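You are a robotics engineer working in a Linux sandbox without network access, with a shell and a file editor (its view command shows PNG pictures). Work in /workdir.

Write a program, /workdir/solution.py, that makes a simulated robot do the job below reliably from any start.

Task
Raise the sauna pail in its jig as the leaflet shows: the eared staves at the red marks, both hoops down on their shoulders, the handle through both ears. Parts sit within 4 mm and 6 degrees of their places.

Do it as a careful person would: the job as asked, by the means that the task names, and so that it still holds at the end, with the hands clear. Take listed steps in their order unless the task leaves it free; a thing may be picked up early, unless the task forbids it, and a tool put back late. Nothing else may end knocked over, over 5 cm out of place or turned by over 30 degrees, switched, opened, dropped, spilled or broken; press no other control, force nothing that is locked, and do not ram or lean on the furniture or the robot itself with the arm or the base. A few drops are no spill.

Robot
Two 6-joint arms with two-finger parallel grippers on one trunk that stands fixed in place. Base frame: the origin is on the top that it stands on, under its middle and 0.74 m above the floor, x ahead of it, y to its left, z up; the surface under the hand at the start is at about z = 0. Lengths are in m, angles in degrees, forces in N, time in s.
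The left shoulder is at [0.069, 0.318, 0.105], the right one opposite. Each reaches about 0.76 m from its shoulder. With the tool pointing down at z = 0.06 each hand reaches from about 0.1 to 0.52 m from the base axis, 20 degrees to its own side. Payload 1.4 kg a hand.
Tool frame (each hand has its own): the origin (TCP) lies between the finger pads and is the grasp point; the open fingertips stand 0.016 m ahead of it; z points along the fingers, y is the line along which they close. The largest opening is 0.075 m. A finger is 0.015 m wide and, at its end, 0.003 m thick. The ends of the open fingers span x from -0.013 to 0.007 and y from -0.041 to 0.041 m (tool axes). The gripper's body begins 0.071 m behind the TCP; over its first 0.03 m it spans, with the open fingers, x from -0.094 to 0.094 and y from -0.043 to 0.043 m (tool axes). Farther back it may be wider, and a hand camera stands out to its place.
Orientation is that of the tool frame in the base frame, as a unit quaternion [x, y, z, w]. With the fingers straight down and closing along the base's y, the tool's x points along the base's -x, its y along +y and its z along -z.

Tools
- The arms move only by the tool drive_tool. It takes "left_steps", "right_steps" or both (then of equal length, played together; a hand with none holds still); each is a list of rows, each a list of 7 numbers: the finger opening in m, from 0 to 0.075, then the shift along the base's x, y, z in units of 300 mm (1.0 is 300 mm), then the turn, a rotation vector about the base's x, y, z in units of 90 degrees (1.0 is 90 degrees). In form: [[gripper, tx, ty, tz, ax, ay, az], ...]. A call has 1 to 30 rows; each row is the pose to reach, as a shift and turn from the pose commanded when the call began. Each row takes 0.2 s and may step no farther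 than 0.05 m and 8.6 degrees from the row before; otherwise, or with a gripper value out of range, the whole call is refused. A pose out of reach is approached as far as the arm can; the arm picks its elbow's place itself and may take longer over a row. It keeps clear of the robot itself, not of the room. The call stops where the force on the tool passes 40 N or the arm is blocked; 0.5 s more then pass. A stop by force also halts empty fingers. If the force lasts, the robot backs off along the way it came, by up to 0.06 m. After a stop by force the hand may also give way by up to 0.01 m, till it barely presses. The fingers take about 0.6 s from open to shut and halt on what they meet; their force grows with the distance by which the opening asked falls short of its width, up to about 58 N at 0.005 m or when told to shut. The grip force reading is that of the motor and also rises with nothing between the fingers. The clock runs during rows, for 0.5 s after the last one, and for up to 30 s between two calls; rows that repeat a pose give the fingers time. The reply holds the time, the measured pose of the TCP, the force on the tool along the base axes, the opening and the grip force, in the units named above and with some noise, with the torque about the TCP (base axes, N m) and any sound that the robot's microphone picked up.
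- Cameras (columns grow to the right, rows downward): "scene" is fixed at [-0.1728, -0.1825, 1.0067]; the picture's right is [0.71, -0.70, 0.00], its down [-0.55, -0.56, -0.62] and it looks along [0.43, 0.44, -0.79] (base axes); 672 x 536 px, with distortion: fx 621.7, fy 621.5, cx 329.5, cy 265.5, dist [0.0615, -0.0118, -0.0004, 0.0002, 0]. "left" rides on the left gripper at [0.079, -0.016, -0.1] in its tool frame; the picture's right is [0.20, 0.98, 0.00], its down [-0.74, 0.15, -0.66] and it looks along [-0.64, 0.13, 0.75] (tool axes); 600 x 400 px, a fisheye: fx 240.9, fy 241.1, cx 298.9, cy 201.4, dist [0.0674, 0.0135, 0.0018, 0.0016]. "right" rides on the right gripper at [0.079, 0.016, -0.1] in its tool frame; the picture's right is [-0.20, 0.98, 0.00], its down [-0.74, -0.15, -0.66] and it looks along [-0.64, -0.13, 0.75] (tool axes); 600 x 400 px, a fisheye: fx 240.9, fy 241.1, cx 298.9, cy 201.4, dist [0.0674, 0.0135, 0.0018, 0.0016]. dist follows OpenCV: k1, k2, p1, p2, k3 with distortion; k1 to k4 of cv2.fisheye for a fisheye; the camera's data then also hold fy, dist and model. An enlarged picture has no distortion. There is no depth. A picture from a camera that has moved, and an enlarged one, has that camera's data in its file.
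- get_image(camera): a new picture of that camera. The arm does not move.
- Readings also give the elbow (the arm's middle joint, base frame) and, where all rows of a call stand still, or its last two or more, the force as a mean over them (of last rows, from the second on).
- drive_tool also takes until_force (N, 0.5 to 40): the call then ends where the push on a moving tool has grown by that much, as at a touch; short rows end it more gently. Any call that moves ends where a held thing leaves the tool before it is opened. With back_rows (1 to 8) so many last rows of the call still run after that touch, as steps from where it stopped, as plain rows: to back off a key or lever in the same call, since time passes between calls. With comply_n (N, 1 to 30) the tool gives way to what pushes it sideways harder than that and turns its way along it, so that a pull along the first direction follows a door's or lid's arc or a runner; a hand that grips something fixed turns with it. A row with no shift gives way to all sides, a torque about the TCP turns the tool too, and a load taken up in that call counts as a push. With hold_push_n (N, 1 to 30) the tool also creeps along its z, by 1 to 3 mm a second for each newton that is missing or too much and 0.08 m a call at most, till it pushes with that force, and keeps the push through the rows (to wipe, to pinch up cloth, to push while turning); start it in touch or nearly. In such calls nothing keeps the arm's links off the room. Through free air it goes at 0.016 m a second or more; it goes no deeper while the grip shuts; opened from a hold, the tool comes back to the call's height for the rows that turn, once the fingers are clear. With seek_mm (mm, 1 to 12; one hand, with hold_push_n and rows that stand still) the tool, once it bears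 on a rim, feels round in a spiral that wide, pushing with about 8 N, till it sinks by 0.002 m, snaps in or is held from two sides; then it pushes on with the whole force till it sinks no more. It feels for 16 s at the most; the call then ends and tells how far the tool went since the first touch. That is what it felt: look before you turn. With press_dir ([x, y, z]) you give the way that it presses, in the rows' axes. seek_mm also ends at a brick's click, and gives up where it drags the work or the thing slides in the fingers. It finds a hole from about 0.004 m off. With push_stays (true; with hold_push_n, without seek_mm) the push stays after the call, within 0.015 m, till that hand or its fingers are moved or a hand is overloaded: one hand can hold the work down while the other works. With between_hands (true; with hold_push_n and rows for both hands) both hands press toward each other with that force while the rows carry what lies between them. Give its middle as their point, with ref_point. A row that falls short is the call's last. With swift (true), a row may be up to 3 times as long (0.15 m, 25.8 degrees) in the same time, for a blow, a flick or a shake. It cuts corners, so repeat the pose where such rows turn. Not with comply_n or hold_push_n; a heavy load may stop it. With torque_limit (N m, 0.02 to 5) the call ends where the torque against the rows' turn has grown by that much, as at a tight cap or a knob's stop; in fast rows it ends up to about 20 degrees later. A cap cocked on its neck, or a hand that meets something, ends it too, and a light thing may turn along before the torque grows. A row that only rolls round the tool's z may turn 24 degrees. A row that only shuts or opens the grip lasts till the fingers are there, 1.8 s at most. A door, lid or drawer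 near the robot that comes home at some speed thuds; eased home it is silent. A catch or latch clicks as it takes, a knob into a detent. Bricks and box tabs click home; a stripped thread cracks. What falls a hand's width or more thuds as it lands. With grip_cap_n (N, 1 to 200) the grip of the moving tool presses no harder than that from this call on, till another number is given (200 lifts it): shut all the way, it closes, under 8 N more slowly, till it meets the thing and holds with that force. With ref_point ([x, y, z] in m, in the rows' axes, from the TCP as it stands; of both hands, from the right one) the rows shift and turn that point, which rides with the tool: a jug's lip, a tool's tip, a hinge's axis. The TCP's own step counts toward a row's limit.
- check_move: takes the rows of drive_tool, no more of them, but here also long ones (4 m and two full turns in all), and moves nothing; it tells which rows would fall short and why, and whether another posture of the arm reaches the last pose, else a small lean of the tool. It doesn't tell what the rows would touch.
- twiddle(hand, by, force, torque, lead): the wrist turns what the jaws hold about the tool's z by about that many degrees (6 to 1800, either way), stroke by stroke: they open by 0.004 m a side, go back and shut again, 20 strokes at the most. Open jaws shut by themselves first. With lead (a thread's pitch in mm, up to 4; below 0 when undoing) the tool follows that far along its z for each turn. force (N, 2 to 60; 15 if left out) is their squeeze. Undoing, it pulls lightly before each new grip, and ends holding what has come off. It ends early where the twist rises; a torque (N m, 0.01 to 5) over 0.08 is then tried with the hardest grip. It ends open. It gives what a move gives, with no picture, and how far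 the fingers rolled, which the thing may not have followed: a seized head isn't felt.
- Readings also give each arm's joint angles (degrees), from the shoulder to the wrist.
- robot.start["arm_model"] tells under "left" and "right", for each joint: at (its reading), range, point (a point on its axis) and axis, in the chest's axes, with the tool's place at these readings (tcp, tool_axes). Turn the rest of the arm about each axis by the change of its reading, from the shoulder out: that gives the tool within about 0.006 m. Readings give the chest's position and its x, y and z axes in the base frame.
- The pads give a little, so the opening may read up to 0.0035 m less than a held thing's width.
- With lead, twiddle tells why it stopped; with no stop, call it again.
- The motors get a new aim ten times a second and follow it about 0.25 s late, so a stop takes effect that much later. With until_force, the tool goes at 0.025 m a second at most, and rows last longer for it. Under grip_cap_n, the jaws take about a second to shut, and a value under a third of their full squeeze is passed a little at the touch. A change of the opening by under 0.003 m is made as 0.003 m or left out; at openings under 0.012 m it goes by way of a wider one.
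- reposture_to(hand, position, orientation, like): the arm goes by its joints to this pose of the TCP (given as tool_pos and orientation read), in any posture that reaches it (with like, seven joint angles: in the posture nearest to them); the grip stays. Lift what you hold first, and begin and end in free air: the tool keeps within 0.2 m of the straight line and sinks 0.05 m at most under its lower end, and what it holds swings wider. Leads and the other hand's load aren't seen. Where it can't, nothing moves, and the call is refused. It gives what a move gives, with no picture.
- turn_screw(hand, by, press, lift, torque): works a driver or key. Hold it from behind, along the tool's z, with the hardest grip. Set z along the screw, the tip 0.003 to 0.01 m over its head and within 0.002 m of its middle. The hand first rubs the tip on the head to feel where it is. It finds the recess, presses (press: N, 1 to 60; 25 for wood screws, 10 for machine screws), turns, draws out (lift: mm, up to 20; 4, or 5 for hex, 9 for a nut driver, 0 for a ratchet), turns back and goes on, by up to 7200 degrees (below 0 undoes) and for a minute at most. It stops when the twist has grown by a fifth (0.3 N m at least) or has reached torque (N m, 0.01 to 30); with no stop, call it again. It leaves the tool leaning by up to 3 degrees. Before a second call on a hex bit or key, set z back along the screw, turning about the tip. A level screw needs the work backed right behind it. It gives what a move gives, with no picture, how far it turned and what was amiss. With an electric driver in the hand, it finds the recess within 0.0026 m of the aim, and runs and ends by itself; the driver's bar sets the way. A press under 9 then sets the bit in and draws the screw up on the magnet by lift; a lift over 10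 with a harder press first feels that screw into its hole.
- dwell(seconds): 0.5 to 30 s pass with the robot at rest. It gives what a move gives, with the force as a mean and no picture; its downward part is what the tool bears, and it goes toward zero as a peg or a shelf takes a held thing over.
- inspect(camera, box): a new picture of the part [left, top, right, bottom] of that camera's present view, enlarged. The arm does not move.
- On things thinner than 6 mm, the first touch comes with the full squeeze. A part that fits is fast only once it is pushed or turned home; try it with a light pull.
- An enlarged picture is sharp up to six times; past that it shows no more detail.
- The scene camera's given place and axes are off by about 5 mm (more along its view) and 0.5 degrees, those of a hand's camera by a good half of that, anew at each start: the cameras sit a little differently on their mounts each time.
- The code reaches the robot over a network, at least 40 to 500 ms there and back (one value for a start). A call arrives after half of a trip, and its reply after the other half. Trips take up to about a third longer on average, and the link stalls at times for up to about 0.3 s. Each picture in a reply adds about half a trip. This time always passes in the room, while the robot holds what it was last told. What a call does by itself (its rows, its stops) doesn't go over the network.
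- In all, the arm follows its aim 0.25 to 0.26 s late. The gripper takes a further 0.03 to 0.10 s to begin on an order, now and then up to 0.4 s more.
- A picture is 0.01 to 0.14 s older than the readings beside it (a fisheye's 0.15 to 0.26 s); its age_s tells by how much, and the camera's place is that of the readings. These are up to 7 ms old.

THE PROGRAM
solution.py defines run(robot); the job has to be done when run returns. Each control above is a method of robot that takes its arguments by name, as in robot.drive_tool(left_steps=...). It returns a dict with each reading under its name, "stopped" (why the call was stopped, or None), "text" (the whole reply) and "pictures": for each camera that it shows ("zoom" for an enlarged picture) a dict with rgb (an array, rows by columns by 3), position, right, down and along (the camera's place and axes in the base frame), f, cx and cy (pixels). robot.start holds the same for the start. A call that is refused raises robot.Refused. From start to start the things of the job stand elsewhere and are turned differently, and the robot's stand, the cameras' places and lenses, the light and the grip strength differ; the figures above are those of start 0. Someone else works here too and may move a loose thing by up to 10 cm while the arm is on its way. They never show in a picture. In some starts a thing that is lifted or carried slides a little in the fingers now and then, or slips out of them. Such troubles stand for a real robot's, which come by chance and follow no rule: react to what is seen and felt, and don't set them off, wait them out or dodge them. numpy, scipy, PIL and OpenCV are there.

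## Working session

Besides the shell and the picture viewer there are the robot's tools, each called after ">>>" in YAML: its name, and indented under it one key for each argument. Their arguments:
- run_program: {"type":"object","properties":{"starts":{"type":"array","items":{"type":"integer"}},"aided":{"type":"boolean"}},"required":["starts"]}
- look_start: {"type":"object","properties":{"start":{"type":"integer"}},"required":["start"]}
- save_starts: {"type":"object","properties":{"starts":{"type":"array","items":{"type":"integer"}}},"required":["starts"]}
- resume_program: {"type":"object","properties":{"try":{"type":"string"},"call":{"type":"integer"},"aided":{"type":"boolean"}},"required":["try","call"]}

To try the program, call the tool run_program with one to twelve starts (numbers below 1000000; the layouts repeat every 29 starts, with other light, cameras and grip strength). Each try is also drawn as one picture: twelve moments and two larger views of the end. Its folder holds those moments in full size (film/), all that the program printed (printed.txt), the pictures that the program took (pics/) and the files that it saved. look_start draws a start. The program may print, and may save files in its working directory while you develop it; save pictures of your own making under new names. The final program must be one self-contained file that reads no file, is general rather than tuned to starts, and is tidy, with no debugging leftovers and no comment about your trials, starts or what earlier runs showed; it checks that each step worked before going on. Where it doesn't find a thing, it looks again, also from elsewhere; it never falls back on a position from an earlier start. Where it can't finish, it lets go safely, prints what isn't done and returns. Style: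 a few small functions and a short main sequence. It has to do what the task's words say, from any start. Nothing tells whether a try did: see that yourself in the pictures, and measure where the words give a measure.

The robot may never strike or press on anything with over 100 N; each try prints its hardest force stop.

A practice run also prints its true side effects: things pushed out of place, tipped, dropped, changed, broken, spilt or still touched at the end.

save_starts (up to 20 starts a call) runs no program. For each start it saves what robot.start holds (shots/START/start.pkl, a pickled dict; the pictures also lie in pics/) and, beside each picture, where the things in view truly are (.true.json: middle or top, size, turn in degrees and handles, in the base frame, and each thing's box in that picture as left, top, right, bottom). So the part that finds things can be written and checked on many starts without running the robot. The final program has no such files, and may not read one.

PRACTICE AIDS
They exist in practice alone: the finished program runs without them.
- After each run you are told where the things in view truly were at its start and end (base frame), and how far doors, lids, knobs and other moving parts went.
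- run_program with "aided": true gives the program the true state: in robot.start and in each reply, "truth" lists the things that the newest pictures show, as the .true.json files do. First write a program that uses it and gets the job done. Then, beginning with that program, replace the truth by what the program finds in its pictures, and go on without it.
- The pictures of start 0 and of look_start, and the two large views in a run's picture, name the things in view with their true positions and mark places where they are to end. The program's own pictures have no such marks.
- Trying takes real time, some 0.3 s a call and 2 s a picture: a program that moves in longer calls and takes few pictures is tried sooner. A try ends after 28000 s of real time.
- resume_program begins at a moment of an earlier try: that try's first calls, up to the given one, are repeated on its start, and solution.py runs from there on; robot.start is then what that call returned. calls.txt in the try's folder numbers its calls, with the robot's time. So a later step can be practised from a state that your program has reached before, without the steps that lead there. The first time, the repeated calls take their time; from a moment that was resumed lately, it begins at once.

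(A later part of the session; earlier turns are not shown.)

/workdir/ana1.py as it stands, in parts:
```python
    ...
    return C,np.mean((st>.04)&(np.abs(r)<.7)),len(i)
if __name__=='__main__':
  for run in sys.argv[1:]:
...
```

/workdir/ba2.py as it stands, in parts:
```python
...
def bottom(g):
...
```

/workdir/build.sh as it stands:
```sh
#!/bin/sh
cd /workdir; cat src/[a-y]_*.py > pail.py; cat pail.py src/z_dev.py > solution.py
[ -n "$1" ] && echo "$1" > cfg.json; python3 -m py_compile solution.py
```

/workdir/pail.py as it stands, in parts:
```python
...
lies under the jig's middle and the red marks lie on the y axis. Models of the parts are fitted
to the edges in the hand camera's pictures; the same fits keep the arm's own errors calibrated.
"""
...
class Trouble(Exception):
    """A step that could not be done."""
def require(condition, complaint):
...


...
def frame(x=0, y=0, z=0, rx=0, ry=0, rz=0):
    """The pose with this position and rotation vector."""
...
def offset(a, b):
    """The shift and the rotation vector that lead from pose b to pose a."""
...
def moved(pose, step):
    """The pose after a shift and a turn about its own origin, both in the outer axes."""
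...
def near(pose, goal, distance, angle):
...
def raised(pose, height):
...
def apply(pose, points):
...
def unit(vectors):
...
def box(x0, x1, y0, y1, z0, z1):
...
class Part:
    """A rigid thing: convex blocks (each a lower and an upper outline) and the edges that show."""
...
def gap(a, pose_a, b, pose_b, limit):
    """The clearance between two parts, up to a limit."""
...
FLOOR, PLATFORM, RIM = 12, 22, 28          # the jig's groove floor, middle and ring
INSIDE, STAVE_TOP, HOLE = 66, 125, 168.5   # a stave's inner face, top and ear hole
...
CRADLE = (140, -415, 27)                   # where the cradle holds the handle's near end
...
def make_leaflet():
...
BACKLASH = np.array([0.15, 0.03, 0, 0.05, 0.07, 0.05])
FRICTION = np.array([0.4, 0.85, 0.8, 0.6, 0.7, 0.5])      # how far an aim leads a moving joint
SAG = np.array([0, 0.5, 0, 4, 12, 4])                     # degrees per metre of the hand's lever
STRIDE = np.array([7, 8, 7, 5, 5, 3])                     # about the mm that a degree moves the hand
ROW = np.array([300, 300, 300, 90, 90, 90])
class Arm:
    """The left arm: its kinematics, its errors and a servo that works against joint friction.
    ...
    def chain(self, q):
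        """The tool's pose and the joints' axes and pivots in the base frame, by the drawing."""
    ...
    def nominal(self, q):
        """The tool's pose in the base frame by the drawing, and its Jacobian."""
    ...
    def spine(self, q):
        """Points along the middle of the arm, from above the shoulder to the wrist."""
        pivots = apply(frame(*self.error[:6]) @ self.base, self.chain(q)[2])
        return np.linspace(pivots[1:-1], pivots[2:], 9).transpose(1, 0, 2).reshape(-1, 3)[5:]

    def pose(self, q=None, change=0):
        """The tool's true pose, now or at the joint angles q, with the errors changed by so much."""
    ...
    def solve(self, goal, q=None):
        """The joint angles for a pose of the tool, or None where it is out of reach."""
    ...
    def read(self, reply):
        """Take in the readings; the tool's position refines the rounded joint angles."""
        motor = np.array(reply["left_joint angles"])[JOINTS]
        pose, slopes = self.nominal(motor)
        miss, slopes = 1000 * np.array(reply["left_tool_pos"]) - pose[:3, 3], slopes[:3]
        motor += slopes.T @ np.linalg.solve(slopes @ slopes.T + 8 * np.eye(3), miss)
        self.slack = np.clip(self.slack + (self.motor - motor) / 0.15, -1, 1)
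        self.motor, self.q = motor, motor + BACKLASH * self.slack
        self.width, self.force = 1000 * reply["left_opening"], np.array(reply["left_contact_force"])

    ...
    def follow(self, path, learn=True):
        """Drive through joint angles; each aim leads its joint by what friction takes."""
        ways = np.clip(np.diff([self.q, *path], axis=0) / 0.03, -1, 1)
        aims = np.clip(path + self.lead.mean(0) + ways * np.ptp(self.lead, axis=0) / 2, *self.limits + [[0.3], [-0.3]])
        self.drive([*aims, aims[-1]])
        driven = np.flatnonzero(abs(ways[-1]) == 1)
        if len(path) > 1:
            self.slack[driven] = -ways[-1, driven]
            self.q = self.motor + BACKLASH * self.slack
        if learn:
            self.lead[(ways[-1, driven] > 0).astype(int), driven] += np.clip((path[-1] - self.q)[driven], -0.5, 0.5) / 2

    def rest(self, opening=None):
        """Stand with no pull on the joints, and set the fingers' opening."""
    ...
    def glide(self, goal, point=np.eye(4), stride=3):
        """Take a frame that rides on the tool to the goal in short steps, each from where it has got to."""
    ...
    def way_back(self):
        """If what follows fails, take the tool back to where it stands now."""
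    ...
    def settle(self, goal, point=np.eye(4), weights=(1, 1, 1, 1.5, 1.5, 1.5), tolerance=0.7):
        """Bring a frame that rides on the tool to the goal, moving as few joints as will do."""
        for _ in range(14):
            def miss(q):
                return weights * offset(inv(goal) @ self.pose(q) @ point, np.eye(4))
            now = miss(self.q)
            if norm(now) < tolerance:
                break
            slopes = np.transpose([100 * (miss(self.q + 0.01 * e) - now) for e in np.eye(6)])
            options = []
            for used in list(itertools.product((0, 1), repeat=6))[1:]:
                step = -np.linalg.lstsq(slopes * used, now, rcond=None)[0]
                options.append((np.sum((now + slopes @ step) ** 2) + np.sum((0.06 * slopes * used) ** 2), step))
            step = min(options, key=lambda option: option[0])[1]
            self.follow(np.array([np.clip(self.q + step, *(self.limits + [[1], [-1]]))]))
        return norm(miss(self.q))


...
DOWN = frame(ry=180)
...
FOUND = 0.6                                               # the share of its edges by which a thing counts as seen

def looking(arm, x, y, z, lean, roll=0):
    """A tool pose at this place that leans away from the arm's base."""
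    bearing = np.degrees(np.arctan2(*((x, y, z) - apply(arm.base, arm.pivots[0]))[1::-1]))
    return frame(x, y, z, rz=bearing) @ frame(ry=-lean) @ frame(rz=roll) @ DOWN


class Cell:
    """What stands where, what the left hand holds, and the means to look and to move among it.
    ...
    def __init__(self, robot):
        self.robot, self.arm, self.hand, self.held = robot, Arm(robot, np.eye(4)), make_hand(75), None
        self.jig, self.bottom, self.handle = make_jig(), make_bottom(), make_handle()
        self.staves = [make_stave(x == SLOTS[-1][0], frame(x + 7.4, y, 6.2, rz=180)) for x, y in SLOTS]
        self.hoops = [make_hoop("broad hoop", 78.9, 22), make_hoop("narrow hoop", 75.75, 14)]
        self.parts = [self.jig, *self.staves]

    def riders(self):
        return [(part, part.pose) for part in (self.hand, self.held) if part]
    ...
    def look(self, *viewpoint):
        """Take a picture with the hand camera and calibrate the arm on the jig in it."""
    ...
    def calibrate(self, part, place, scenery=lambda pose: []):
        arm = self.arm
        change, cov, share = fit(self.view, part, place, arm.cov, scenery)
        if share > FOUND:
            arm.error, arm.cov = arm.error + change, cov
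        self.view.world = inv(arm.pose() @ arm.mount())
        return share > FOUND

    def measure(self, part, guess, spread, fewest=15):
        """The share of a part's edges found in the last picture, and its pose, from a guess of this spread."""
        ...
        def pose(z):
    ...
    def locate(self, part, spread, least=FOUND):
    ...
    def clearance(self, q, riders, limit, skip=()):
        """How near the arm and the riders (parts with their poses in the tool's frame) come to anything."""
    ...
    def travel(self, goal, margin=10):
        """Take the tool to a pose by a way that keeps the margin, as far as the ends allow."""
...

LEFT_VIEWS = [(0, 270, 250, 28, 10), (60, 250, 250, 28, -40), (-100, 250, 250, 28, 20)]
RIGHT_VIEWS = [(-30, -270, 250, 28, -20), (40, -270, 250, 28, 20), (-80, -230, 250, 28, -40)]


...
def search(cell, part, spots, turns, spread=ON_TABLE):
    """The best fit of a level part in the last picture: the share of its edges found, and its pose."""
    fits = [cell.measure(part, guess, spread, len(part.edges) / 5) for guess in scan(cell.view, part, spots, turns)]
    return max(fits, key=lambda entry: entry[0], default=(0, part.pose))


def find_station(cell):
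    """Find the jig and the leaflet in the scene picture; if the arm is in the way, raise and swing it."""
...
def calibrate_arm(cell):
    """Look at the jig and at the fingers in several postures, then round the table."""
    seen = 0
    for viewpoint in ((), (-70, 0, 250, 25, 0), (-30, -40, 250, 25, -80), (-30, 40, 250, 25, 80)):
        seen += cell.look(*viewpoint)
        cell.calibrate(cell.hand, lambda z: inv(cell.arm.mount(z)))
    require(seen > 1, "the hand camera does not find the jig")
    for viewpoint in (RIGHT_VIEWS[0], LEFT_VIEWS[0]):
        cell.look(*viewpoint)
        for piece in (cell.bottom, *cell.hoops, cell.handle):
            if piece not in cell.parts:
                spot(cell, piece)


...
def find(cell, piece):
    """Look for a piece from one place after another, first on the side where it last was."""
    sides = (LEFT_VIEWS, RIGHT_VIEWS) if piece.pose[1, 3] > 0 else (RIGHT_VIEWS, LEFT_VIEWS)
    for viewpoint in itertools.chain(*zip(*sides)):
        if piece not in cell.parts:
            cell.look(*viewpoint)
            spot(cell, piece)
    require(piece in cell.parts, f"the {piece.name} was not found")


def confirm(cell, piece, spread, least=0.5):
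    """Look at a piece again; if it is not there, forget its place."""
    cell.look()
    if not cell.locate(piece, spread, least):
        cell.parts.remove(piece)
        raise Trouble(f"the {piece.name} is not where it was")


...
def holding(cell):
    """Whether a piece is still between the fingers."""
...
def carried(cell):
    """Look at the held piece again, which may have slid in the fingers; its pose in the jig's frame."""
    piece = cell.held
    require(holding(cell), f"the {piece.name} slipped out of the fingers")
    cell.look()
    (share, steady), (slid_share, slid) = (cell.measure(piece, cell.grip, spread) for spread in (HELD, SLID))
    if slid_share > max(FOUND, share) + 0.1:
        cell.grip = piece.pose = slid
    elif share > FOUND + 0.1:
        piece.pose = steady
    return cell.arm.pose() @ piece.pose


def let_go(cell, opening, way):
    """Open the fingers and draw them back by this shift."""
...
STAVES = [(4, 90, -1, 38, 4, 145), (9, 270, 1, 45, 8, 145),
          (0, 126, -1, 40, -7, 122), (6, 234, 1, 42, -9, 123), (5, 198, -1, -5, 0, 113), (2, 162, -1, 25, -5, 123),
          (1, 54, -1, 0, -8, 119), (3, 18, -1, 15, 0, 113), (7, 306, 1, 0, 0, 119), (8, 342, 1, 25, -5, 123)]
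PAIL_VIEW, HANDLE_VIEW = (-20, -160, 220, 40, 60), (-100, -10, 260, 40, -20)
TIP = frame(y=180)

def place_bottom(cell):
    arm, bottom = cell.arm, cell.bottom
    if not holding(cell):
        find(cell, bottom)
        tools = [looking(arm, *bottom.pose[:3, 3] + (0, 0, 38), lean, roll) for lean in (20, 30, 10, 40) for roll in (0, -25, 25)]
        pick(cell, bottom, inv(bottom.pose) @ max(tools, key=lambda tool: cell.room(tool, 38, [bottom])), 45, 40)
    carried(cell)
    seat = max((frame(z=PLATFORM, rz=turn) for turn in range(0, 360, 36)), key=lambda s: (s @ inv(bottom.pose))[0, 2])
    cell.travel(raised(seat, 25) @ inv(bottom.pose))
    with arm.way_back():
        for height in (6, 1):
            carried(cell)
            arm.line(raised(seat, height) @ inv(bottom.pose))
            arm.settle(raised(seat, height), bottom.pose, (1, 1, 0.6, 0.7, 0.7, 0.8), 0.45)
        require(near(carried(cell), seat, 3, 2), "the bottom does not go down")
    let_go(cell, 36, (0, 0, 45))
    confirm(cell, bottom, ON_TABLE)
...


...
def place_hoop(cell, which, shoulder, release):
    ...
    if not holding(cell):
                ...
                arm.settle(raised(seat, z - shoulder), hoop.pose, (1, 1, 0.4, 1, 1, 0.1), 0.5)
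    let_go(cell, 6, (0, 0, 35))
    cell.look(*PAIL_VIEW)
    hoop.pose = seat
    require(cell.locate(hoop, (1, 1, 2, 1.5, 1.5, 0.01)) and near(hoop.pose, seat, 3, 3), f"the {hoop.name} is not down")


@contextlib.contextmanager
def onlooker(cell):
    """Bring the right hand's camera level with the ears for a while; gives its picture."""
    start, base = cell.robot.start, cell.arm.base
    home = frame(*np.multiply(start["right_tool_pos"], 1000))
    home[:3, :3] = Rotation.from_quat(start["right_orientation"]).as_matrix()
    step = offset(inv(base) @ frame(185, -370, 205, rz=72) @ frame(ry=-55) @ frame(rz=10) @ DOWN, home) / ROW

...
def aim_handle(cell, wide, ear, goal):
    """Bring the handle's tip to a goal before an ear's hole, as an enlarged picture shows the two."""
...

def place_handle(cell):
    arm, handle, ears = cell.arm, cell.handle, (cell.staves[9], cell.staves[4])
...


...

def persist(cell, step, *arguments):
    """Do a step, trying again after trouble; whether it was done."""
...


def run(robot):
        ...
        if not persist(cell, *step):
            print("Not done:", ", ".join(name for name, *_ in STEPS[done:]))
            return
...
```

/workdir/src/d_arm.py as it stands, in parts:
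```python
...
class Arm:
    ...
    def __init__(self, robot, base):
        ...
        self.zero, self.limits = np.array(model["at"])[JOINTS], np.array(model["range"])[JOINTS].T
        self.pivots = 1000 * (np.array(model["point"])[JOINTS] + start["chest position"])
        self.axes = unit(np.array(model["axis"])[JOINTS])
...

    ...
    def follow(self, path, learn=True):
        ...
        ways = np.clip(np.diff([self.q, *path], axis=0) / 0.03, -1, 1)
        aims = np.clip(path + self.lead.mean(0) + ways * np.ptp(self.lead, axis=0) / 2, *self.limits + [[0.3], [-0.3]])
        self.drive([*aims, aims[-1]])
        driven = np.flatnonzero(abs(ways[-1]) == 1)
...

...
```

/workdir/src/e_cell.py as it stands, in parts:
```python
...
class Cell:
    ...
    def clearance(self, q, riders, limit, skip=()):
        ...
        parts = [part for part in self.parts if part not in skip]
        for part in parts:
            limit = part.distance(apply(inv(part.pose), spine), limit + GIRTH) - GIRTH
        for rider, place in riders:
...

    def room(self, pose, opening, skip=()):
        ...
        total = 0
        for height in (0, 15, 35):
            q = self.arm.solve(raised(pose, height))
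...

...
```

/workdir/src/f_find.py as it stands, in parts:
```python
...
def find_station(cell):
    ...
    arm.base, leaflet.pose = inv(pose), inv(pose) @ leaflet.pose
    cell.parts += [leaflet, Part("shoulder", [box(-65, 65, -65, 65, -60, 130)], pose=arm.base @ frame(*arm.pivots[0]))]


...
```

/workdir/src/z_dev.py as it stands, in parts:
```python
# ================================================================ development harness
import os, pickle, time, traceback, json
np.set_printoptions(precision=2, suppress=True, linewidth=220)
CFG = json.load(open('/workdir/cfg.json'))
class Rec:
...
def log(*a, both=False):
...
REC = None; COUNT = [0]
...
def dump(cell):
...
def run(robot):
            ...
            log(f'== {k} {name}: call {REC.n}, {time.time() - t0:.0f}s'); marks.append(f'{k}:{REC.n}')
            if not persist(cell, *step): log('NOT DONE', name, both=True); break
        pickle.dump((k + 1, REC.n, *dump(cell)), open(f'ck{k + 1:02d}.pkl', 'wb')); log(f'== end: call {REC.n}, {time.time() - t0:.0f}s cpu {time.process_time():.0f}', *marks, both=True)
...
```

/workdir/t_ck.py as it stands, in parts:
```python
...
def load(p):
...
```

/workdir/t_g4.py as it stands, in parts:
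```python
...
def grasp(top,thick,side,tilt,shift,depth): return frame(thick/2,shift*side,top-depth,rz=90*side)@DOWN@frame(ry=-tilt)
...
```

```bash
cd /workdir; cp -r src old/src_024; python3 - <<'E'
import re
def sub(f,a,b):
    s=open(f).read(); assert s.count(a)==1,(f,a,s.count(a)); open(f,'w').write(s.replace(a,b))
# arm
sub('src/d_arm.py',"""            self.lead[(ways[-1, driven] > 0).astype(int), driven] += np.clip((path[-1] - self.q)[driven], -0.5, 0.5) / 2
""","""            self.lead[(ways[-1, driven] > 0).astype(int), driven] += np.clip((path[-1] - self.q)[driven], -0.5, 0.5) / 2
            self.lead = np.clip(self.lead, *LEAD_RANGE)
""")
sub('src/d_arm.py',"""SAG = np""","""LEAD_RANGE = (-1.2, -2.2, -1.8, -3.2, -1.6, -1.3), (1, 2.2, 1.4, 1.4, 1.5, 1.4)
SAG = np""")
sub('src/d_arm.py',"""        for _ in range(14):
            def miss(q):
                return weights * offset(inv(goal) @ self.pose(q) @ point, np.eye(4))
            now = miss(self.q)
            if norm(now) < tolerance:
                break
""","""        def miss(q):
            return weights * offset(inv(goal) @ self.pose(q) @ point, np.eye(4))

        for attempt in range(14):
            now = miss(self.q)
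            if norm(now) < tolerance:
                break
            require(attempt < 4 or norm(now) < 6, "the way is blocked")
""")
# cell
sub('src/e_cell.py',"""        self.parts = [self.jig, *self.staves]
""","""        self.parts = [self.jig, *self.staves]
        self.view = self.source = self.grip = self.width = None   # the last picture; how the held piece was taken
""")
sub('src/e_cell.py',"""def looking(arm, x, y, z, lean, roll=0):
    \"\"\"A tool pose at this place that leans away from the arm's base.\"\"\"
    bearing = np.degrees(np.arctan2(*((x, y, z) - apply(arm.base, arm.pivots[0]))[1::-1]))
    return frame(x, y, z, rz=bearing) @""","""def looking(arm, x, y, z, lean, roll=0, swing=0):
    \"\"\"A tool pose at this place that leans away from the arm's base, or swung aside from that.\"\"\"
    bearing = np.degrees(np.arctan2(*((x, y, z) - apply(arm.base, arm.pivots[0]))[1::-1]))
    return frame(x, y, z, rz=bearing + swing) @""")
# find
sub('src/f_find.py',"""LEFT_VIEWS = [(0, 270, 250, 28, 10), (60, 250, 250, 28, -40), (-100, 250, 250, 28, 20)]
RIGHT_VIEWS = [(-30, -270, 250, 28, -20), (40, -270, 250, 28, 20), (-80, -230, 250, 28, -40)]
""","""TABLE_VIEWS = [(-30, -270, 250, 28, -20), (-100, 250, 250, 20, 0), (0, -260, 250, 28, -60),
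               (60, 200, 250, 28, 0), (-180, -320, 250, 28, 30), (-120, 320, 250, 28, -30)]
""")
sub('src/f_find.py',"len(part.edges) / 5)","len(part.edges) / 3)")
sub('src/f_find.py',"in (RIGHT_VIEWS[0], LEFT_VIEWS[0]):","in TABLE_VIEWS[:2]:")
sub('src/f_find.py',"""    if share > FOUND:
        piece.pose = pose""","""    if share > (0.5 if piece in cell.hoops else FOUND):
        piece.pose = pose""")
sub('src/f_find.py',"""    \"\"\"Look for a piece from one place after another, first on the side where it last was.\"\"\"
    sides = (LEFT_VIEWS, RIGHT_VIEWS) if piece.pose[1, 3] > 0 else (RIGHT_VIEWS, LEFT_VIEWS)
    for viewpoint in itertools.chain(*zip(*sides)):""","""    \"\"\"Look for a piece from one place after another, first near where it last was.\"\"\"
    for viewpoint in sorted(TABLE_VIEWS, key=lambda place: norm(place[:3] - piece.pose[:3, 3])):""")
sub('src/f_find.py',"least=0.5):","least=0.45):")
# job
sub('src/g_job.py',"(cell.measure(piece, cell.grip, spread) for","(cell.measure(piece, cell.grip, spread, 100) for")
sub('src/g_job.py',"""    if not holding(cell):
        find(cell, bottom)
        tools = [looking(arm, *bottom.pose[:3, 3] + (0, 0, 38), lean, roll) for lean in (20, 30, 10, 40) for roll in (0, -25, 25)]
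        pick(cell, bottom, inv(bottom.pose) @ max(tools, key=lambda tool: cell.room(tool, 38, [bottom])), 45, 40)
    carried(cell)
    seat = max((frame(z=PLATFORM, rz=turn) for turn in range(0, 360, 36)), key=lambda s: (s @ inv(bottom.pose))[0, 2])
""","""    seats = [frame(z=PLATFORM, rz=turn) for turn in range(0, 360, 36)]

    def room(grasp, *places):
        return max(cell.room(place @ grasp, 38, [bottom]) for place in places)
    if not holding(cell):
        find(cell, bottom)
        grasps = [inv(bottom.pose) @ looking(arm, *bottom.pose[:3, 3] + (0, 0, 38), lean, 0, swing)
                  for lean in (20, 10, 30, 40, 50) for swing in sorted(range(-42, 43, 7), key=abs)]
        grasps = sorted(grasps, key=lambda grasp: -room(grasp, bottom.pose))[:12]
        pick(cell, bottom, max(grasps, key=lambda grasp: room(grasp, bottom.pose) + room(grasp, *seats)), 45, 40)
    seat = max(seats, key=lambda place: room(inv(bottom.pose), place))
""")
sub('src/g_job.py',"""    let_go(cell, 6, (0, 0, 35))
    cell.look(*PAIL_VIEW)
    hoop.pose = seat
    require(cell.locate(hoop, (1, 1, 2, 1.5, 1.5, 0.01)) and near(hoop.pose, seat, 3, 3), f"the {hoop.name} is not down")
""","""    let_go(cell, 6, (0, 0, 35))


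def check_hoop(cell, which, shoulder):
    hoop, seat = cell.hoops[which], frame(z=shoulder)
    for viewpoint in PAIL_VIEWS:
        cell.look(*viewpoint)
        fits = [cell.measure(hoop, raised(seat, z), (1, 1, 3, 2, 2, 0.01)) for z in range(0, 50, 8)]
        share, hoop.pose = max(fits, key=lambda entry: entry[0])
        if share > 0.45 and near(hoop.pose, seat, 3, 3):
            return
    raise Trouble(f"the {hoop.name} is not down")
""")
sub('src/g_job.py',"""PAIL_VIEW, HANDLE_VIEW = (-20, -160, 220, 40, 60), (-100, -10, 260, 40, -20)
TIP = frame(y=180)""","""PAIL_VIEWS = [(-20, -160, 220, 40, 60), (-20, 160, 220, 40, -60)]
HANDLE_VIEW = (-100, -10, 260, 40, -20)
TIP, HANDLE_GRASP = frame(y=180), frame(y=7, ry=-30) @ frame(z=4, rz=-90) @ DOWN""")
s=open('src/g_job.py').read()
s=s[:s.index('def place_handle')]+'''def ear_line(cell):
    """The eared staves, right one first, and the frame midway between their holes."""
    ears = cell.staves[9], cell.staves[4]
    first, second = (apply(ear.pose, np.array([3.5, 0, HOLE])) for ear in ears)
    return ears, frame(*(first + second) / 2, *np.degrees(np.cross((0, 1, 0), unit(second - first))))


def place_handle(cell):
    arm, handle = cell.arm, cell.handle
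    if not holding(cell):
        cell.look(*PAIL_VIEWS[0])
        for ear in ear_line(cell)[0]:
            cell.locate(ear, (0.5, 1, 0.3, 0.5, 0.2, 1))
        find(cell, handle)
        pick(cell, handle, HANDLE_GRASP, 30, 40)
    ears, axis = ear_line(cell)
    cell.travel(axis @ frame(y=-90) @ inv(handle.pose @ TIP), 12)
    with onlooker(cell) as wide, arm.way_back():
        for ear, before, beyond in zip(ears, (-78, 61), (52, 86)):
            aim_handle(cell, wide, ear, axis @ frame(y=before))
            arm.glide(axis @ frame(y=beyond), handle.pose @ TIP)
    leave_handle(cell)


def leave_handle(cell):
    carried(cell)
    cell.arm.settle(ear_line(cell)[1] @ frame(y=-90), cell.handle.pose, (0.5, 1, 0.5, 1, 0.1, 1), 0.8)
    let_go(cell, 26, (0, -25, 0))


def check_handle(cell):
    """Look whether the handle lies midway in the ears; if not, take it again and shift it."""
    handle, seat = cell.handle, ear_line(cell)[1] @ frame(y=-90)
    if not holding(cell):
        cell.look(*HANDLE_VIEW)
        require(cell.locate(handle, (1, 3, 1, 0.5, 0.01, 0.5)), "the handle is not seen in the ears")
        if near(handle.pose, seat, 2.5, 3):
            return
        pick(cell, handle, HANDLE_GRASP, 30, 0)
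    leave_handle(cell)
    raise Trouble("the handle had to be shifted")


def put_back(cell):
    """Set a held piece down where it was taken from."""
    if holding(cell):
        piece = cell.held
        cell.travel(raised(cell.source, 30) @ inv(piece.pose))
        cell.arm.settle(raised(cell.source, 30), piece.pose)
        cell.arm.glide(cell.source, piece.pose)
        let_go(cell, piece.width + 12, (0, 0, 30))


STEPS = [("finding the jig", find_station), ("looking round", calibrate_arm), ("the bottom", place_bottom),
         *[(f"the stave at {plan[1]} degrees", place_stave, *plan) for plan in STAVES],
         ("the broad hoop", place_hoop, 0, 44, 96), ("its seat", check_hoop, 0, 44),
         ("the narrow hoop", place_hoop, 1, 104, 130.5), ("its seat", check_hoop, 1, 104),
         ("the handle", place_handle), ("its centring", check_handle)]


'''+s[s.index('def persist'):]
s=s.replace('''            print("Not done:"''','''            persist(cell, put_back)
            print("Not done:"''')
open('src/g_job.py','w').write(s)
sub('src/z_dev.py',"log('NOT DONE', name, both=True); break","log('NOT DONE', name, both=True); pickle.dump((k, REC.n, *dump(cell)), open('ckfail.pkl', 'wb')); persist(cell, put_back); break")
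E
./build.sh '{"keep":0}'
cat > t_mock.py <<'E'
"""Kinematic dry run: no vision (fits return the prior), truth for the loose pieces."""
import sys,pickle,json,time,importlib
import pail as S
from pail import *
np.set_printoptions(precision=2,suppress=True,linewidth=200)
class Mock:
    class Refused(Exception): pass
    def __init__(s,n):
        s.start=pickle.load(open(f'shots/{n}/start.pkl','rb')); s.k=Arm(s,np.eye(4)); s.q=s.k.motor.copy(); s.aim=s.k.tool; s.open=.075; s.n=0; s.rows=0
    def reply(s):
        p=s.k.nominal(s.q)[0]; q=np.insert(s.q,2,0); s.n+=1
        return {'left_joint angles':q.tolist(),'left_tool_pos':p[:3,3]/1000,'left_opening':s.open,'left_contact_force':[0,0,0],'stopped':None,'text':''}
    def drive_tool(s,left_steps=None,right_steps=None,**k):
        rows=np.array(left_steps or right_steps); assert len(rows)<=30; s.rows+=len(rows)
        P=[moved(s.aim,r[1:]*ROW) for r in rows]
        for a,b in zip([s.aim]+P,P):
            o=offset(b,a); assert norm(o[:3])<50 and norm(o[3:])<8.6,o
        if left_steps:
            s.open=rows[-1][0] or s.want/1000
            for p in P:
                for _ in range(10):
                    now,J=s.k.nominal(s.q); s.q=s.q+np.linalg.solve(J,offset(p,now))
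            s.aim=P[-1]
        return s.reply()
    def dwell(s,**k): return s.reply()
    def get_image(s,camera): s.n+=1; return {'pictures':{camera:s.start['pictures'][camera]}}
    def inspect(s,camera,box): s.n+=1; return {'pictures':{'zoom':s.start['pictures'][camera]}}
S.FRICTION[:]=0; S.BACKLASH[:]=0
S.fit=lambda view,part,place,cov,scenery,fewest=15:(np.zeros(len(cov)),cov,1.0)
_pick=S.pick
def pick(cell,piece,grasp,*a):
    cell.robot.want=piece.width
    if piece.name=='bottom': 
        t=piece.pose@grasp; print('  bottom at',piece.pose[:2,3],'lean',np.degrees(np.arccos(-t[2,2])).round(),'room',round(cell.room(t,38,[piece]),2))
    _pick(cell,piece,grasp,*a)
S.pick=pick
def go(n,override={},only=None):
    r=Mock(n); T={t['name']:t for t in json.load(open(f'shots/{n}/pics/000_scene.true.json'))['things']}
    def place(name):
        t=T[name]; c=np.array(t['centre'])*1000-(300,350,0); return frame(*override.get(name,c[:2]),0,rz=t['yaw'])
    def spot(cell,piece):
        piece.pose=frame(*CRADLE) if piece is cell.handle else place({'bottom':'pail bottom'}.get(piece.name,piece.name)); cell.parts.append(piece)
    S.spot=spot
    def station(cell):
        arm=cell.arm; arm.lead[:]=0; arm.base=frame(-300,-350); L=make_leaflet()
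        t=[t for t in json.load(open(f'shots/{n}/pics/000_scene.true.json'))['things'] if t['name']=='leaflet' and t['centre'][1]>0][0]
        c=np.array(t['centre'])*1000-(300,350,0); L.pose=frame(c[0],c[1],rz=(t['yaw']+45)%90-45)@frame(-100)
        cell.parts+=[L,Part("shoulder",[box(-65,65,-65,65,-60,130)],pose=arm.base@frame(*arm.pivots[0]))]
    cell=Cell(r); station(cell); t=time.time()
    for name,*step in S.STEPS[1:only]:
        if not S.persist(cell,*step): print('FAILED',n,name); S.persist(cell,S.put_back); break
    print('start',n,'calls',r.n,'rows',r.rows,'time',round(time.time()-t)); return cell
if __name__=='__main__':
    for n in sys.argv[1:]: go(int(n))
E
time python3 t_mock.py 12; grep -o '"name": "leaflet"[^}]*' shots/12/pics/000_scene.true.json; python3 -c "
from t_ck import *
c=load('runs/024_start12/ck03.pkl'); print([(p.name,offset(p.pose,np.eye(4))) for p in c.parts if p.name=='leaflet'])"
```

```text
  bottom at [118. 329.] lean 40.0 room -0.2
Trouble: the way is blocked
Trouble: the way is blocked
Trouble: the way is blocked
Trouble: the way is blocked
FAILED 12 the stave at 54 degrees
Trouble: the way is blocked
Trouble: the way is blocked
Trouble: the way is blocked
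Trouble: the way is blocked
start 12 calls 237 rows 1307 time 49
"name": "leaflet", "centre": [0.632, 0.312, 0.133], "size": [0.42, 0.193, 0.265], "yaw": -92.0, "tilt": 0, "foot_top_z": [0.0, 0.265], "box": [247, 32, 452, 205]
[('leaflet', array([238.69, -34.44,   2.18,   0.12,   1.4 ,  -1.81]))]
real	0m51.095s
user	0m50.024s
sys	0m0.198s
```

```bash
cd /workdir; python3 - <<'E'
def sub(f,a,b):
    s=open(f).read(); assert s.count(a)==1,(f,a,s.count(a)); open(f,'w').write(s.replace(a,b))
sub('src/g_job.py',"""        return max(cell.room(place @ grasp, 38, [bottom]) for place in places)
""","""        return max(cell.room(place @ grasp, 38, [bottom]) for place in places) - 0.2 * grasp[2, 2]
""")
sub('src/g_job.py',"for lean in (20, 10, 30, 40, 50) for swing in sorted(range(-42, 43, 7), key=abs)]","for lean in range(10, 51, 10) for swing in range(-42, 43, 7)]")
E
./build.sh; cat > t_m2.py <<'E'
from t_mock import *
_f=Arm.follow
def follow(s,path,learn=True):
    _f(s,path,learn)
    if abs(s.q-path[-1]).max()>0.1: print('miss',s.robot.n,s.q,path[-1],s.lead.ravel())
Arm.follow=follow
go(12,only=10)
E
python3 t_m2.py 2>&1 | head -30
```

```text
  bottom at [118. 329.] lean 20.0 room -0.2
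Trouble: a pose is out of reach
  bottom at [118. 329.] lean 20.0 room -0.2
Trouble: a pose is out of reach
  bottom at [118. 329.] lean 20.0 room -0.2
Trouble: a pose is out of reach
  bottom at [118. 329.] lean 20.0 room -0.2
Trouble: a pose is out of reach
FAILED 12 the bottom
start 12 calls 22 rows 203 time 23
```

```bash
cd /workdir; cat > t_m2.py <<'E'
from t_mock import *
import traceback
_r=S.require
def require(c,t):
    if not c: traceback.print_stack(limit=5); sys.exit()
S.require=require
_s=Arm.solve
def solve(s,g,q=None):
    r=_s(s,g,q); global last; last=(offset(g,DOWN),r); return r
Arm.solve=solve
_p=S.pick
def pick(cell,piece,grasp,*a):
    for h in (0,15,35,45): print(h,cell.arm.solve(raised(piece.pose,h)@grasp))
    _p(cell,piece,grasp,*a)
S.pick=pick
go(12,only=10)
E
python3 t_m2.py 2>&1 | head -30
```

```text
  File "/workdir/t_m2.py", line 14, in pick
    _p(cell,piece,grasp,*a)
  File "/workdir/t_mock.py", line 35, in pick
    _pick(cell,piece,grasp,*a)
  File "/workdir/pail.py", line 798, in pick
    cell.travel(raised(piece.pose, back) @ grasp)
  File "/workdir/pail.py", line 698, in travel
    require(ends[1] is not None, "a pose is out of reach")
  File "/workdir/t_m2.py", line 5, in require
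    if not c: traceback.print_stack(limit=5); sys.exit()
0 [-47.62  54.93  42.99  65.29  78.28 -34.32]
15 [-47.62  55.9   37.72  69.58  78.28 -34.32]
35 [-47.62  59.15  26.83  77.23  78.28 -34.32]
45 None
  bottom at [118. 329.] lean 20.0 room -0.2
```

```bash
cd /workdir; python3 - <<'E'
def sub(f,a,b):
    s=open(f).read(); assert s.count(a)==1,(f,a,s.count(a)); open(f,'w').write(s.replace(a,b))
sub('src/e_cell.py',"for height in (0, 15, 35):","for height in (0, 20, 45):")
sub('src/d_arm.py',"""        self.pivots = 1000""","""        self.limits[0, 2] = 25                            # the elbow is never stretched out
        self.pivots = 1000""")
E
./build.sh; cat > t_m2.py <<'E'
from t_mock import *
_f=Arm.follow
def follow(s,path,learn=True):
    _f(s,path,learn)
    if abs(s.q-path[-1]).max()>0.1: print('miss',s.robot.n,s.q,path[-1],s.lead.ravel())
Arm.follow=follow
_p=S.pick
def pick(cell,piece,grasp,*a):
    if piece.name=='bottom':
        for h in (0,45): print(h,cell.arm.solve(raised(piece.pose,h)@grasp))
    _p(cell,piece,grasp,*a)
S.pick=pick
go(28,{'pail bottom':(367,197)},only=3)
go(12,only=10)
E
python3 t_m2.py 2>&1 | head -30
```

```text
Traceback (most recent call last):
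  File "/workdir/t_m2.py", line 13, in <module>
    go(28,{'pail bottom':(367,197)},only=3)
    ~~^^^^^^^^^^^^^^^^^^^^^^^^^^^^^^^^^^^^^
  File "/workdir/t_mock.py", line 49, in go
    cell=Cell(r); station(cell); t=time.time()
                  ~~~~~~~^^^^^^
  File "/workdir/t_mock.py", line 46, in station
    t=[t for t in json.load(open(f'shots/{n}/pics/000_scene.true.json'))['things'] if t['name']=='leaflet' and t['centre'][1]>0][0]
      ~~~~~~~~~~~~~~~~~~~~~~~~~~~~~~~~~~~~~~~~~~~~~~~~~~~~~~~~~~~~~~~~~~~~~~~~~~~~~~~~~~~~~~~~~~~~~~~~~~~~~~~~~~~~~~~~~~~~~~~~~~^^^
IndexError: list index out of range
```

```bash
cd /workdir; python3 - <<'E'
s=open('t_mock.py').read()
a=s.index("        t=[t for t in json.load"); b=s.index("        cell.parts+=[L")
s=s[:a]+"        L.pose=LEAF.get(n,frame(200,-20))\n"+s[b:]
s=s.replace("def go(","""import os
LEAF=pickle.load(open('v/leaf.pkl','rb')) if os.path.exists('v/leaf.pkl') else {}
def go(""")
open('t_mock.py','w').write(s)
E
cat > t_leaf3.py <<'E'
from pail import *
import pickle,os
class R:
    def __init__(s,n): s.start=pickle.load(open(f'shots/{n}/start.pkl','rb'))
    def get_image(s,camera): return s.start
L={}
for n in sorted(map(int,os.listdir('shots'))):
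    c=Cell(R(n))
    try: find_station(c); L[n]=c.parts[-2].pose; print(n,offset(L[n],np.eye(4)).round(1))
    except Exception as e: print(n,'fail',repr(e)[:50])
pickle.dump(L,open('v/leaf.pkl','wb'))
E
python3 t_leaf3.py; python3 t_m2.py 2>&1 | head -30
```

```text
0 [194.5 -57.3  -2.    0.6   0.2   0.3]
2 [189.8 -20.8   0.4  -0.    1.    1.7]
3 [197.6 -99.2   0.6   0.3   1.5  -3.8]
5 [190.8 -89.5   0.6   0.3   1.4  -3.5]
6 [ 2.454e+02 -6.810e+01  1.000e-01  1.000e-01  1.000e+00  7.000e-01]
7 [208.  -63.4  -0.6   0.4   0.5  -5.9]
8 [ 198.8 -116.6    0.8    0.3    0.8    2.4]
9 [ 2.28e+02 -5.24e+01  2.00e-01  5.00e-01  1.30e+00  6.90e+00]
10 [ 2.417e+02 -9.100e+00  2.200e+00 -1.000e-01  1.000e+00  0.000e+00]
11 [218.5 -39.8  -1.9   0.5   1.1   9.4]
12 [238.2 -34.6   2.7   0.    1.5  -1.9]
14 [224.3  -4.3   1.   -0.    1.2   1. ]
15 [194.5  24.    3.2  -0.2   1.4  -1.4]
16 [215.7  -4.5   2.1  -0.4   1.1   2.4]
18 [230.5  14.6   2.2   0.6   1.9  -4.7]
20 [ 2.046e+02 -3.620e+01  2.000e-01  1.000e-01  7.000e-01 -5.900e+00]
21 [ 2.20e+02  2.25e+01  1.80e+00  5.00e-01  1.50e+00 -1.00e-01]
22 [ 2.389e+02 -4.700e+01  2.300e+00 -2.000e-01  1.200e+00  2.100e+00]
23 [224.3  23.9   2.2   0.4   1.7  -5.7]
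24 [251.6  24.3  -0.9   0.4   0.7   0.4]
25 [ 2.293e+02 -2.970e+01  1.600e+00  2.000e-01  1.500e+00 -6.000e+00]
26 [216.1 -96.2   2.4   0.3   1.9  11.2]
28 [191.1 -92.5   1.8   0.3   1.1  -1.7]
30 [ 2.332e+02 -3.200e+01  1.100e+00 -1.000e-01  1.100e+00 -3.300e+00]
33 [226.6  19.8   3.2  -0.    0.9  -5.2]
42 [ 2.411e+02  1.820e+01 -1.400e+00  2.000e-01  3.000e-01  9.000e-01]
0 [-24.6   60.97  43.57  25.92  77.36 -10.74]
45 [-24.6   63.25  28.88  38.33  77.36 -10.74]
  bottom at [367. 197.] lean 50.0 room -0.34
Trouble: no free way was found
start 28 calls 39 rows 404 time 47
0 [-48.87  32.68  88.2   19.68  79.52 -12.59]
45 [-48.87  30.4   81.28  28.88  79.52 -12.59]
  bottom at [118. 329.] lean 40.0 room -0.19
miss 176 [-49.1   14.58  84.43  80.76  89.93  40.91] [-49.1   14.58  84.43  80.87  89.93  40.91] [-0.    0.   -0.    0.12 -0.    0.    0.    0.   -0.   -0.11  0.   -0.  ]
miss 177 [-49.1   14.41  88.06  77.3   89.93  40.91] [-49.1   14.41  88.06  77.41  89.93  40.91] [-0.    0.   -0.    0.18 -0.    0.    0.    0.   -0.   -0.11  0.   -0.  ]
miss 181 [-49.1   14.87  81.32  83.79  89.93  40.91] [-49.1   14.87  81.32  83.61  89.93  40.91] [-0.    0.   -0.    0.18 -0.    0.    0.    0.   -0.   -0.2   0.   -0.  ]
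miss 183 [-16.65  13.32  82.4   84.33  90.01 -52.64] [-16.65  13.32  82.4   84.16  90.01 -52.64] [-0.   -0.   -0.    0.18  0.    0.    0.    0.   -0.   -0.29  0.   -0.  ]
miss 185 [-15.91  11.94  84.81  82.84  90.01 -51.9 ] [-15.91  11.94  84.81  83.13  90.01 -51.9 ] [-0.    0.   -0.    0.32  0.    0.    0.    0.   -0.   -0.29  0.   -0.01]
miss 186 [-15.91  11.94  84.81  83.44  90.01 -51.9 ] [-15.91  11.94  84.81  83.12  90.01 -51.9 ] [-0.    0.   -0.    0.32  0.    0.    0.    0.   -0.   -0.45  0.   -0.01]
miss 187 [-15.91  11.94  84.81  82.67  90.01 -51.9 ] [-15.91  11.94  84.81  83.12  90.01 -51.9 ] [-0.    0.   -0.    0.55  0.    0.    0.    0.   -0.   -0.45  0.   -0.01]
miss 188 [-15.91  11.94  84.81  83.66  90.01 -51.9 ] [-15.91  11.94  84.81  83.12  90.01 -51.9 ] [-0.    0.   -0.    0.55  0.    0.    0.    0.   -0.   -0.7   0.   -0.01]
miss 189 [-15.91  11.94  84.81  82.42  90.01 -51.9 ] [-15.91  11.94  84.81  83.12  90.01 -51.9 ] [-0.    0.   -0.    0.8   0.    0.    0.    0.   -0.   -0.7   0.   -0.01]
miss 190 [-15.91  11.94  84.81  83.91  90.01 -51.9 ] [-15.91  11.94  84.81  83.12  90.01 -51.9 ] [-0.    0.   -0.    0.8   0.    0.    0.    0.   -0.   -0.95  0.   -0.01]
miss 191 [-15.91  11.94  84.81  82.17  90.01 -51.9 ] [-15.91  11.94  84.81  83.12  90.01 -51.9 ] [-0.    0.   -0.    1.05  0.    0.    0.    0.   -0.   -0.95  0.   -0.01]
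Trouble: the way is blocked
miss 193 [-16.65  13.32  82.4   85.2   90.01 -52.65] [-16.65  13.32  82.4   84.16  90.01 -52.64] [-0.    0.    0.    1.05  0.    0.01  0.    0.   -0.   -1.2   0.   -0.01]
miss 195 [-15.89  11.95  84.79  81.94  90.01 -51.88] [-15.89  11.95  84.79  83.14  90.01 -51.89] [-0.    0.    0.    1.3   0.    0.01  0.    0.   -0.   -1.2   0.   -0.01]
miss 196 [-15.89  11.95  84.79  84.43  90.01 -51.88] [-15.89  11.95  84.79  83.13  90.01 -51.88] [-0.    0.    0.    1.3   0.    0.01  0.    0.   -0.   -1.45  0.   -0.01]
miss 197 [-15.89  11.95  84.79  81.68  90.01 -51.88] [-15.89  11.95  84.79  83.13  90.01 -51.88] [-0.    0.    0.    1.4   0.    0.01  0.    0.   -0.   -1.45  0.   -0.01]
miss 198 [-15.89  11.95  84.79  84.53  90.01 -51.89] [-15.89  11.95  84.79  83.13  90.01 -51.88] [-0.    0.    0.    1.4   0.    0.01  0.    0.   -0.   -1.7   0.   -0.01]
Trouble: the way is blocked
miss 200 [-16.65  13.32  82.4   82.46  90.01 -52.65] [-16.65  13.32  82.4   84.16  90.01 -52.64] [-0.    0.    0.    1.4   0.    0.01  0.   -0.   -0.   -1.7   0.   -0.01]
miss 202 [-15.93  11.95  84.76  84.57  90.01 -51.92] [-15.93  11.95  84.76  83.17  90.01 -51.93] [-0.   -0.    0.    1.4   0.    0.01  0.   -0.    0.   -1.95  0.   -0.01]
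miss 203 [-15.93  11.95  84.76  81.2   90.01 -51.92] [-15.93  11.95  84.76  83.15  90.01 -51.92] [-0.   -0.    0.    1.4   0.    0.01  0.   -0.    0.   -1.95  0.   -0.01]
miss 204 [-15.93  11.95  84.76  84.55  90.01 -51.92] [-15.93  11.95  84.76  83.15  90.01 -51.92] [-0.   -0.    0.    1.4   0.    0.01  0.   -0.    0.   -2.2   0.   -0.01]
```

```bash
cd /workdir; python3 - <<'E'
def sub(f,a,b):
    s=open(f).read(); assert s.count(a)==1,(f,a,s.count(a)); open(f,'w').write(s.replace(a,b))
sub('src/d_arm.py',"""        aims = np.clip(path + self.lead.mean(0) + ways * np.ptp(self.lead, axis=0) / 2, *self.limits + [[0.3], [-0.3]])
""","""        leads = self.lead.mean(0) + ways * (self.lead[1] - self.lead[0]) / 2
        aims = np.clip(path + leads, *self.limits + [[0.3], [-0.3]])
""")
E
./build.sh; export OMP_NUM_THREADS=1; (timeout 550 python3 t_mock.py 12 2 3 26 > v/m1.txt 2>&1 &  timeout 550 python3 t_mock.py 15 8 11 5 > v/m2.txt 2>&1; wait); cat v/m1.txt v/m2.txt
```

```text
(no output)
```

```bash
cd /workdir; export OMP_NUM_THREADS=1; cat > t_m2.py <<'E'
from t_mock import *
import cProfile,pstats
_p=S.persist
def persist(cell,step,*a):
    t=time.time(); r=_p(cell,step,*a); print(step.__name__,a,r,round(time.time()-t,1),flush=True); return r
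S.persist=persist
go(int(sys.argv[1]))
E
timeout 300 python3 -u t_m2.py 12
```

```text
calibrate_arm () True 2.7
  bottom at [118. 329.] lean 40.0 room -0.19
place_bottom () True 6.2
place_stave (4, 90, -1, 38, 4, 145) True 8.3
place_stave (9, 270, 1, 45, 8, 145) True 5.6
place_stave (0, 126, -1, 40, -7, 122) True 2.8
place_stave (6, 234, 1, 42, -9, 123) True 9.0
place_stave (5, 198, -1, -5, 0, 113) True 3.4
place_stave (2, 162, -1, 25, -5, 123) True 3.5
place_stave (1, 54, -1, 0, -8, 119) True 2.7
place_stave (3, 18, -1, 15, 0, 113) True 3.3
place_stave (7, 306, 1, 0, 0, 119) True 2.9
place_stave (8, 342, 1, 25, -5, 123) True 2.7
place_hoop (0, 44, 96) True 6.5
check_hoop (0, 44) True 1.9
place_hoop (1, 104, 130.5) True 3.1
check_hoop (1, 104) True 3.1
Trouble: no free way was found
Trouble: no free way was found
Trouble: no free way was found
Trouble: no free way was found
place_handle () False 135.2
FAILED 12 the handle
put_back () True 0.3
start 12 calls 412 rows 2255 time 203
```

```bash
cd /workdir; export OMP_NUM_THREADS=1; cat > t_m3.py <<'E'
from t_mock import *
c=go(12,only=17)
pickle.dump({k:v for k,v in c.__dict__.items()},open('v/mock17.pkl','wb')) if False else None
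_t=Cell.travel
def travel(s,goal,margin=10):
    a=s.arm; ends=[a.q,a.solve(goal)]
    print('travel',margin,[(q.round(1),round(s.clearance(q,s.riders(),margin),1),round(s.clearance(q,[],40),1)) for q in ends],flush=True)
    for q in ends:
        pose=a.pose(q)
        print('   ',[(r.name,p.name,round(g,1)) for r,at in s.riders() for p in s.parts if (g:=gap(r,pose@at,p,p.pose,20))<20])
    t=time.time(); 
    try: _t(s,goal,margin)
    finally: print('  t',round(time.time()-t,1))
Cell.travel=travel
try: place_handle(c)
except Trouble as e: print(e)
E
timeout 500 python3 -u t_m3.py 12; grep -n "route" runs/023_start10/log.txt | tail -5;  grep -n "def place_handle" -A25 old/src_023/*.py | head -60
```

```text
  bottom at [118. 329.] lean 40.0 room -0.19
start 12 calls 379 rows 2050 time 69
travel 25 [(array([ 12.9, -32.4, 115. ,  57.8,  81. ,  49.4]), np.float64(14.2), np.float64(14.2)), (array([ 12.9, -32.4, 115. ,  57.8,  81. ,  49.4]), np.float64(14.2), np.float64(14.2))]
    []
    []
  t 0.0
travel 10 [(array([ 12.9, -32.4, 115. ,  57.8,  81. ,  49.4]), np.float64(10.0), np.float64(14.2)), (array([ 53.7,  49.9,  53.5,  57.3, 114.2, -40.3]), np.float64(3.9), np.float64(16.9))]
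    []
    [('hand', 'jig', np.float64(19.0)), ('hand', 'handle', np.float64(3.9))]
  t 14.6
travel 12 [(array([ 53.7,  50. ,  51.1,  59.6, 114.2, -40.3]), np.float64(12.0), np.float64(17.0)), (array([ 58.9,   1.7,  95.3,  66.1, 115.8, -34.8]), np.float64(12.0), np.float64(39.8))]
    []
    [('handle', 'eared stave', np.float64(16.8))]
  t 26.0
no free way was found
old/src_023/g_job.py:163:def place_handle(cell):
old/src_023/g_job.py-164-    arm, handle = cell.arm, make_handle()
old/src_023/g_job.py-165-    ears = cell.staves[9], cell.staves[4]
old/src_023/g_job.py-166-    for x, y, z, lean, roll in ((-80, 160, 220, 30, -70), (-20, -160, 220, 40, 60)):
old/src_023/g_job.py-167-        try:
old/src_023/g_job.py-168-            cell.travel(looking(arm, x, y, z, lean, roll), 20)
old/src_023/g_job.py-169-        except Trouble as e:
old/src_023/g_job.py-170-            print(e)
old/src_023/g_job.py-171-            continue
old/src_023/g_job.py-172-        cell.look()
old/src_023/g_job.py-173-        for ear in ears:
old/src_023/g_job.py-174-            cell.locate(ear, (1, 1, 0.5, 0.5, 1, 2))
old/src_023/g_job.py-175-            print("hole", apply(ear.pose, np.array([3.5, 0, HOLE])))
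old/src_023/g_job.py-176-    holes = [apply(ear.pose, np.array([3.5, 0, HOLE])) for ear in ears]
old/src_023/g_job.py-177-    along = unit(holes[1] - holes[0])
old/src_023/g_job.py-178-    axis = frame(*np.mean(holes, axis=0), *np.degrees(np.cross((0, 1, 0), along)))
old/src_023/g_job.py-179-    cell.travel(looking(arm, 20, -280, 200, 25, 10), 25)
old/src_023/g_job.py-180-    cell.look()
old/src_023/g_job.py-181-    share, handle.pose = search(cell.view, cell.camera(), handle, table_spots(100, 3) + (140, -415, 27), range(-15, 16, 3), cell.parts)
old/src_023/g_job.py-182-    cell.parts.append(handle)
old/src_023/g_job.py-183-    zoom(cell, "cradle", (140, -325, 15), 200)
old/src_023/g_job.py-184-    print(offset(handle.pose, np.eye(4)))
old/src_023/g_job.py-185-    grasp = frame(y=7, ry=-30) @ frame(z=4, rz=-90) @ DOWN
old/src_023/g_job.py-186-    pick(cell, handle, grasp, 14, (3, 3, 1, 0.3, 0.01, 2), 30, 40)
old/src_023/g_job.py-187-    print("in hand", offset(inv(handle.pose), grasp))
old/src_023/g_job.py-188-    cell.travel(axis @ frame(y=-268) @ inv(handle.pose), 12)grep: runs/023_start10/log.txt: No such file or directory
```

```bash
cd /workdir; python3 - <<'E'
def sub(f,a,b):
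    s=open(f).read(); assert s.count(a)==1,(f,a,s.count(a)); open(f,'w').write(s.replace(a,b))
sub('src/e_cell.py',"""        self.parts = [self.jig, *self.staves]
""","""        self.parts = [self.jig, *self.staves]
        self.shoulder = Part("shoulder", [box(-65, 65, -65, 65, -60, 130)])
""")
sub('src/e_cell.py',"""            for part in parts:
                if limit > 0:""","""            for part in (*parts, self.shoulder):
                if limit > 0:""")
sub('src/f_find.py',"""    cell.parts += [leaflet, Part("shoulder", [box(-65, 65, -65, 65, -60, 130)], pose=arm.base @ frame(*arm.pivots[0]))]
""","""    cell.shoulder.pose = arm.base @ frame(*arm.pivots[0])
    cell.parts.append(leaflet)
""")
sub('t_mock.py',"""        cell.parts+=[L,Part("shoulder",[box(-65,65,-65,65,-60,130)],pose=arm.base@frame(*arm.pivots[0]))]""","""        cell.parts+=[L]; cell.shoulder.pose=arm.base@frame(*arm.pivots[0])""")
E
./build.sh;  export OMP_NUM_THREADS=1; (timeout 400 python3 -u t_m2.py 12 > v/m1.txt 2>&1 &  timeout 400 python3 -u t_m2.py 26 > v/m2.txt 2>&1; wait); paste v/m1.txt v/m2.txt
```

```text
calibrate_arm () True 1.9	calibrate_arm () True 2.7
  bottom at [118. 329.] lean 30.0 room -0.11	  bottom at [217. 302.] lean 40.0 room -0.11
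place_bottom () True 7.9	place_bottom () True 10.0
place_stave (4, 90, -1, 38, 4, 145) True 7.7	place_stave (4, 90, -1, 38, 4, 145) True 10.8
place_stave (9, 270, 1, 45, 8, 145) True 7.4	place_stave (9, 270, 1, 45, 8, 145) True 11.3
place_stave (0, 126, -1, 40, -7, 122) True 2.4	place_stave (0, 126, -1, 40, -7, 122) True 2.5
place_stave (6, 234, 1, 42, -9, 123) True 5.5	place_stave (6, 234, 1, 42, -9, 123) True 2.9
place_stave (5, 198, -1, -5, 0, 113) True 5.0	place_stave (5, 198, -1, -5, 0, 113) True 7.2
place_stave (2, 162, -1, 25, -5, 123) True 7.6	place_stave (2, 162, -1, 25, -5, 123) True 5.2
place_stave (1, 54, -1, 0, -8, 119) True 3.8	place_stave (1, 54, -1, 0, -8, 119) True 2.9
place_stave (3, 18, -1, 15, 0, 113) True 4.0	place_stave (3, 18, -1, 15, 0, 113) True 4.0
place_stave (7, 306, 1, 0, 0, 119) True 3.6	place_stave (7, 306, 1, 0, 0, 119) True 3.8
place_stave (8, 342, 1, 25, -5, 123) True 4.7	place_stave (8, 342, 1, 25, -5, 123) True 3.7
place_hoop (0, 44, 96) True 8.9	place_hoop (0, 44, 96) True 7.0
check_hoop (0, 44) True 1.9	check_hoop (0, 44) True 1.7
place_hoop (1, 104, 130.5) True 4.9	place_hoop (1, 104, 130.5) True 6.1
check_hoop (1, 104) True 1.4	check_hoop (1, 104) True 1.8
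place_handle () True 2.1	place_handle () True 2.1
check_handle () True 1.7	check_handle () True 1.4
start 12 calls 467 rows 2304 time 82	start 26 calls 468 rows 2330 time 87
```

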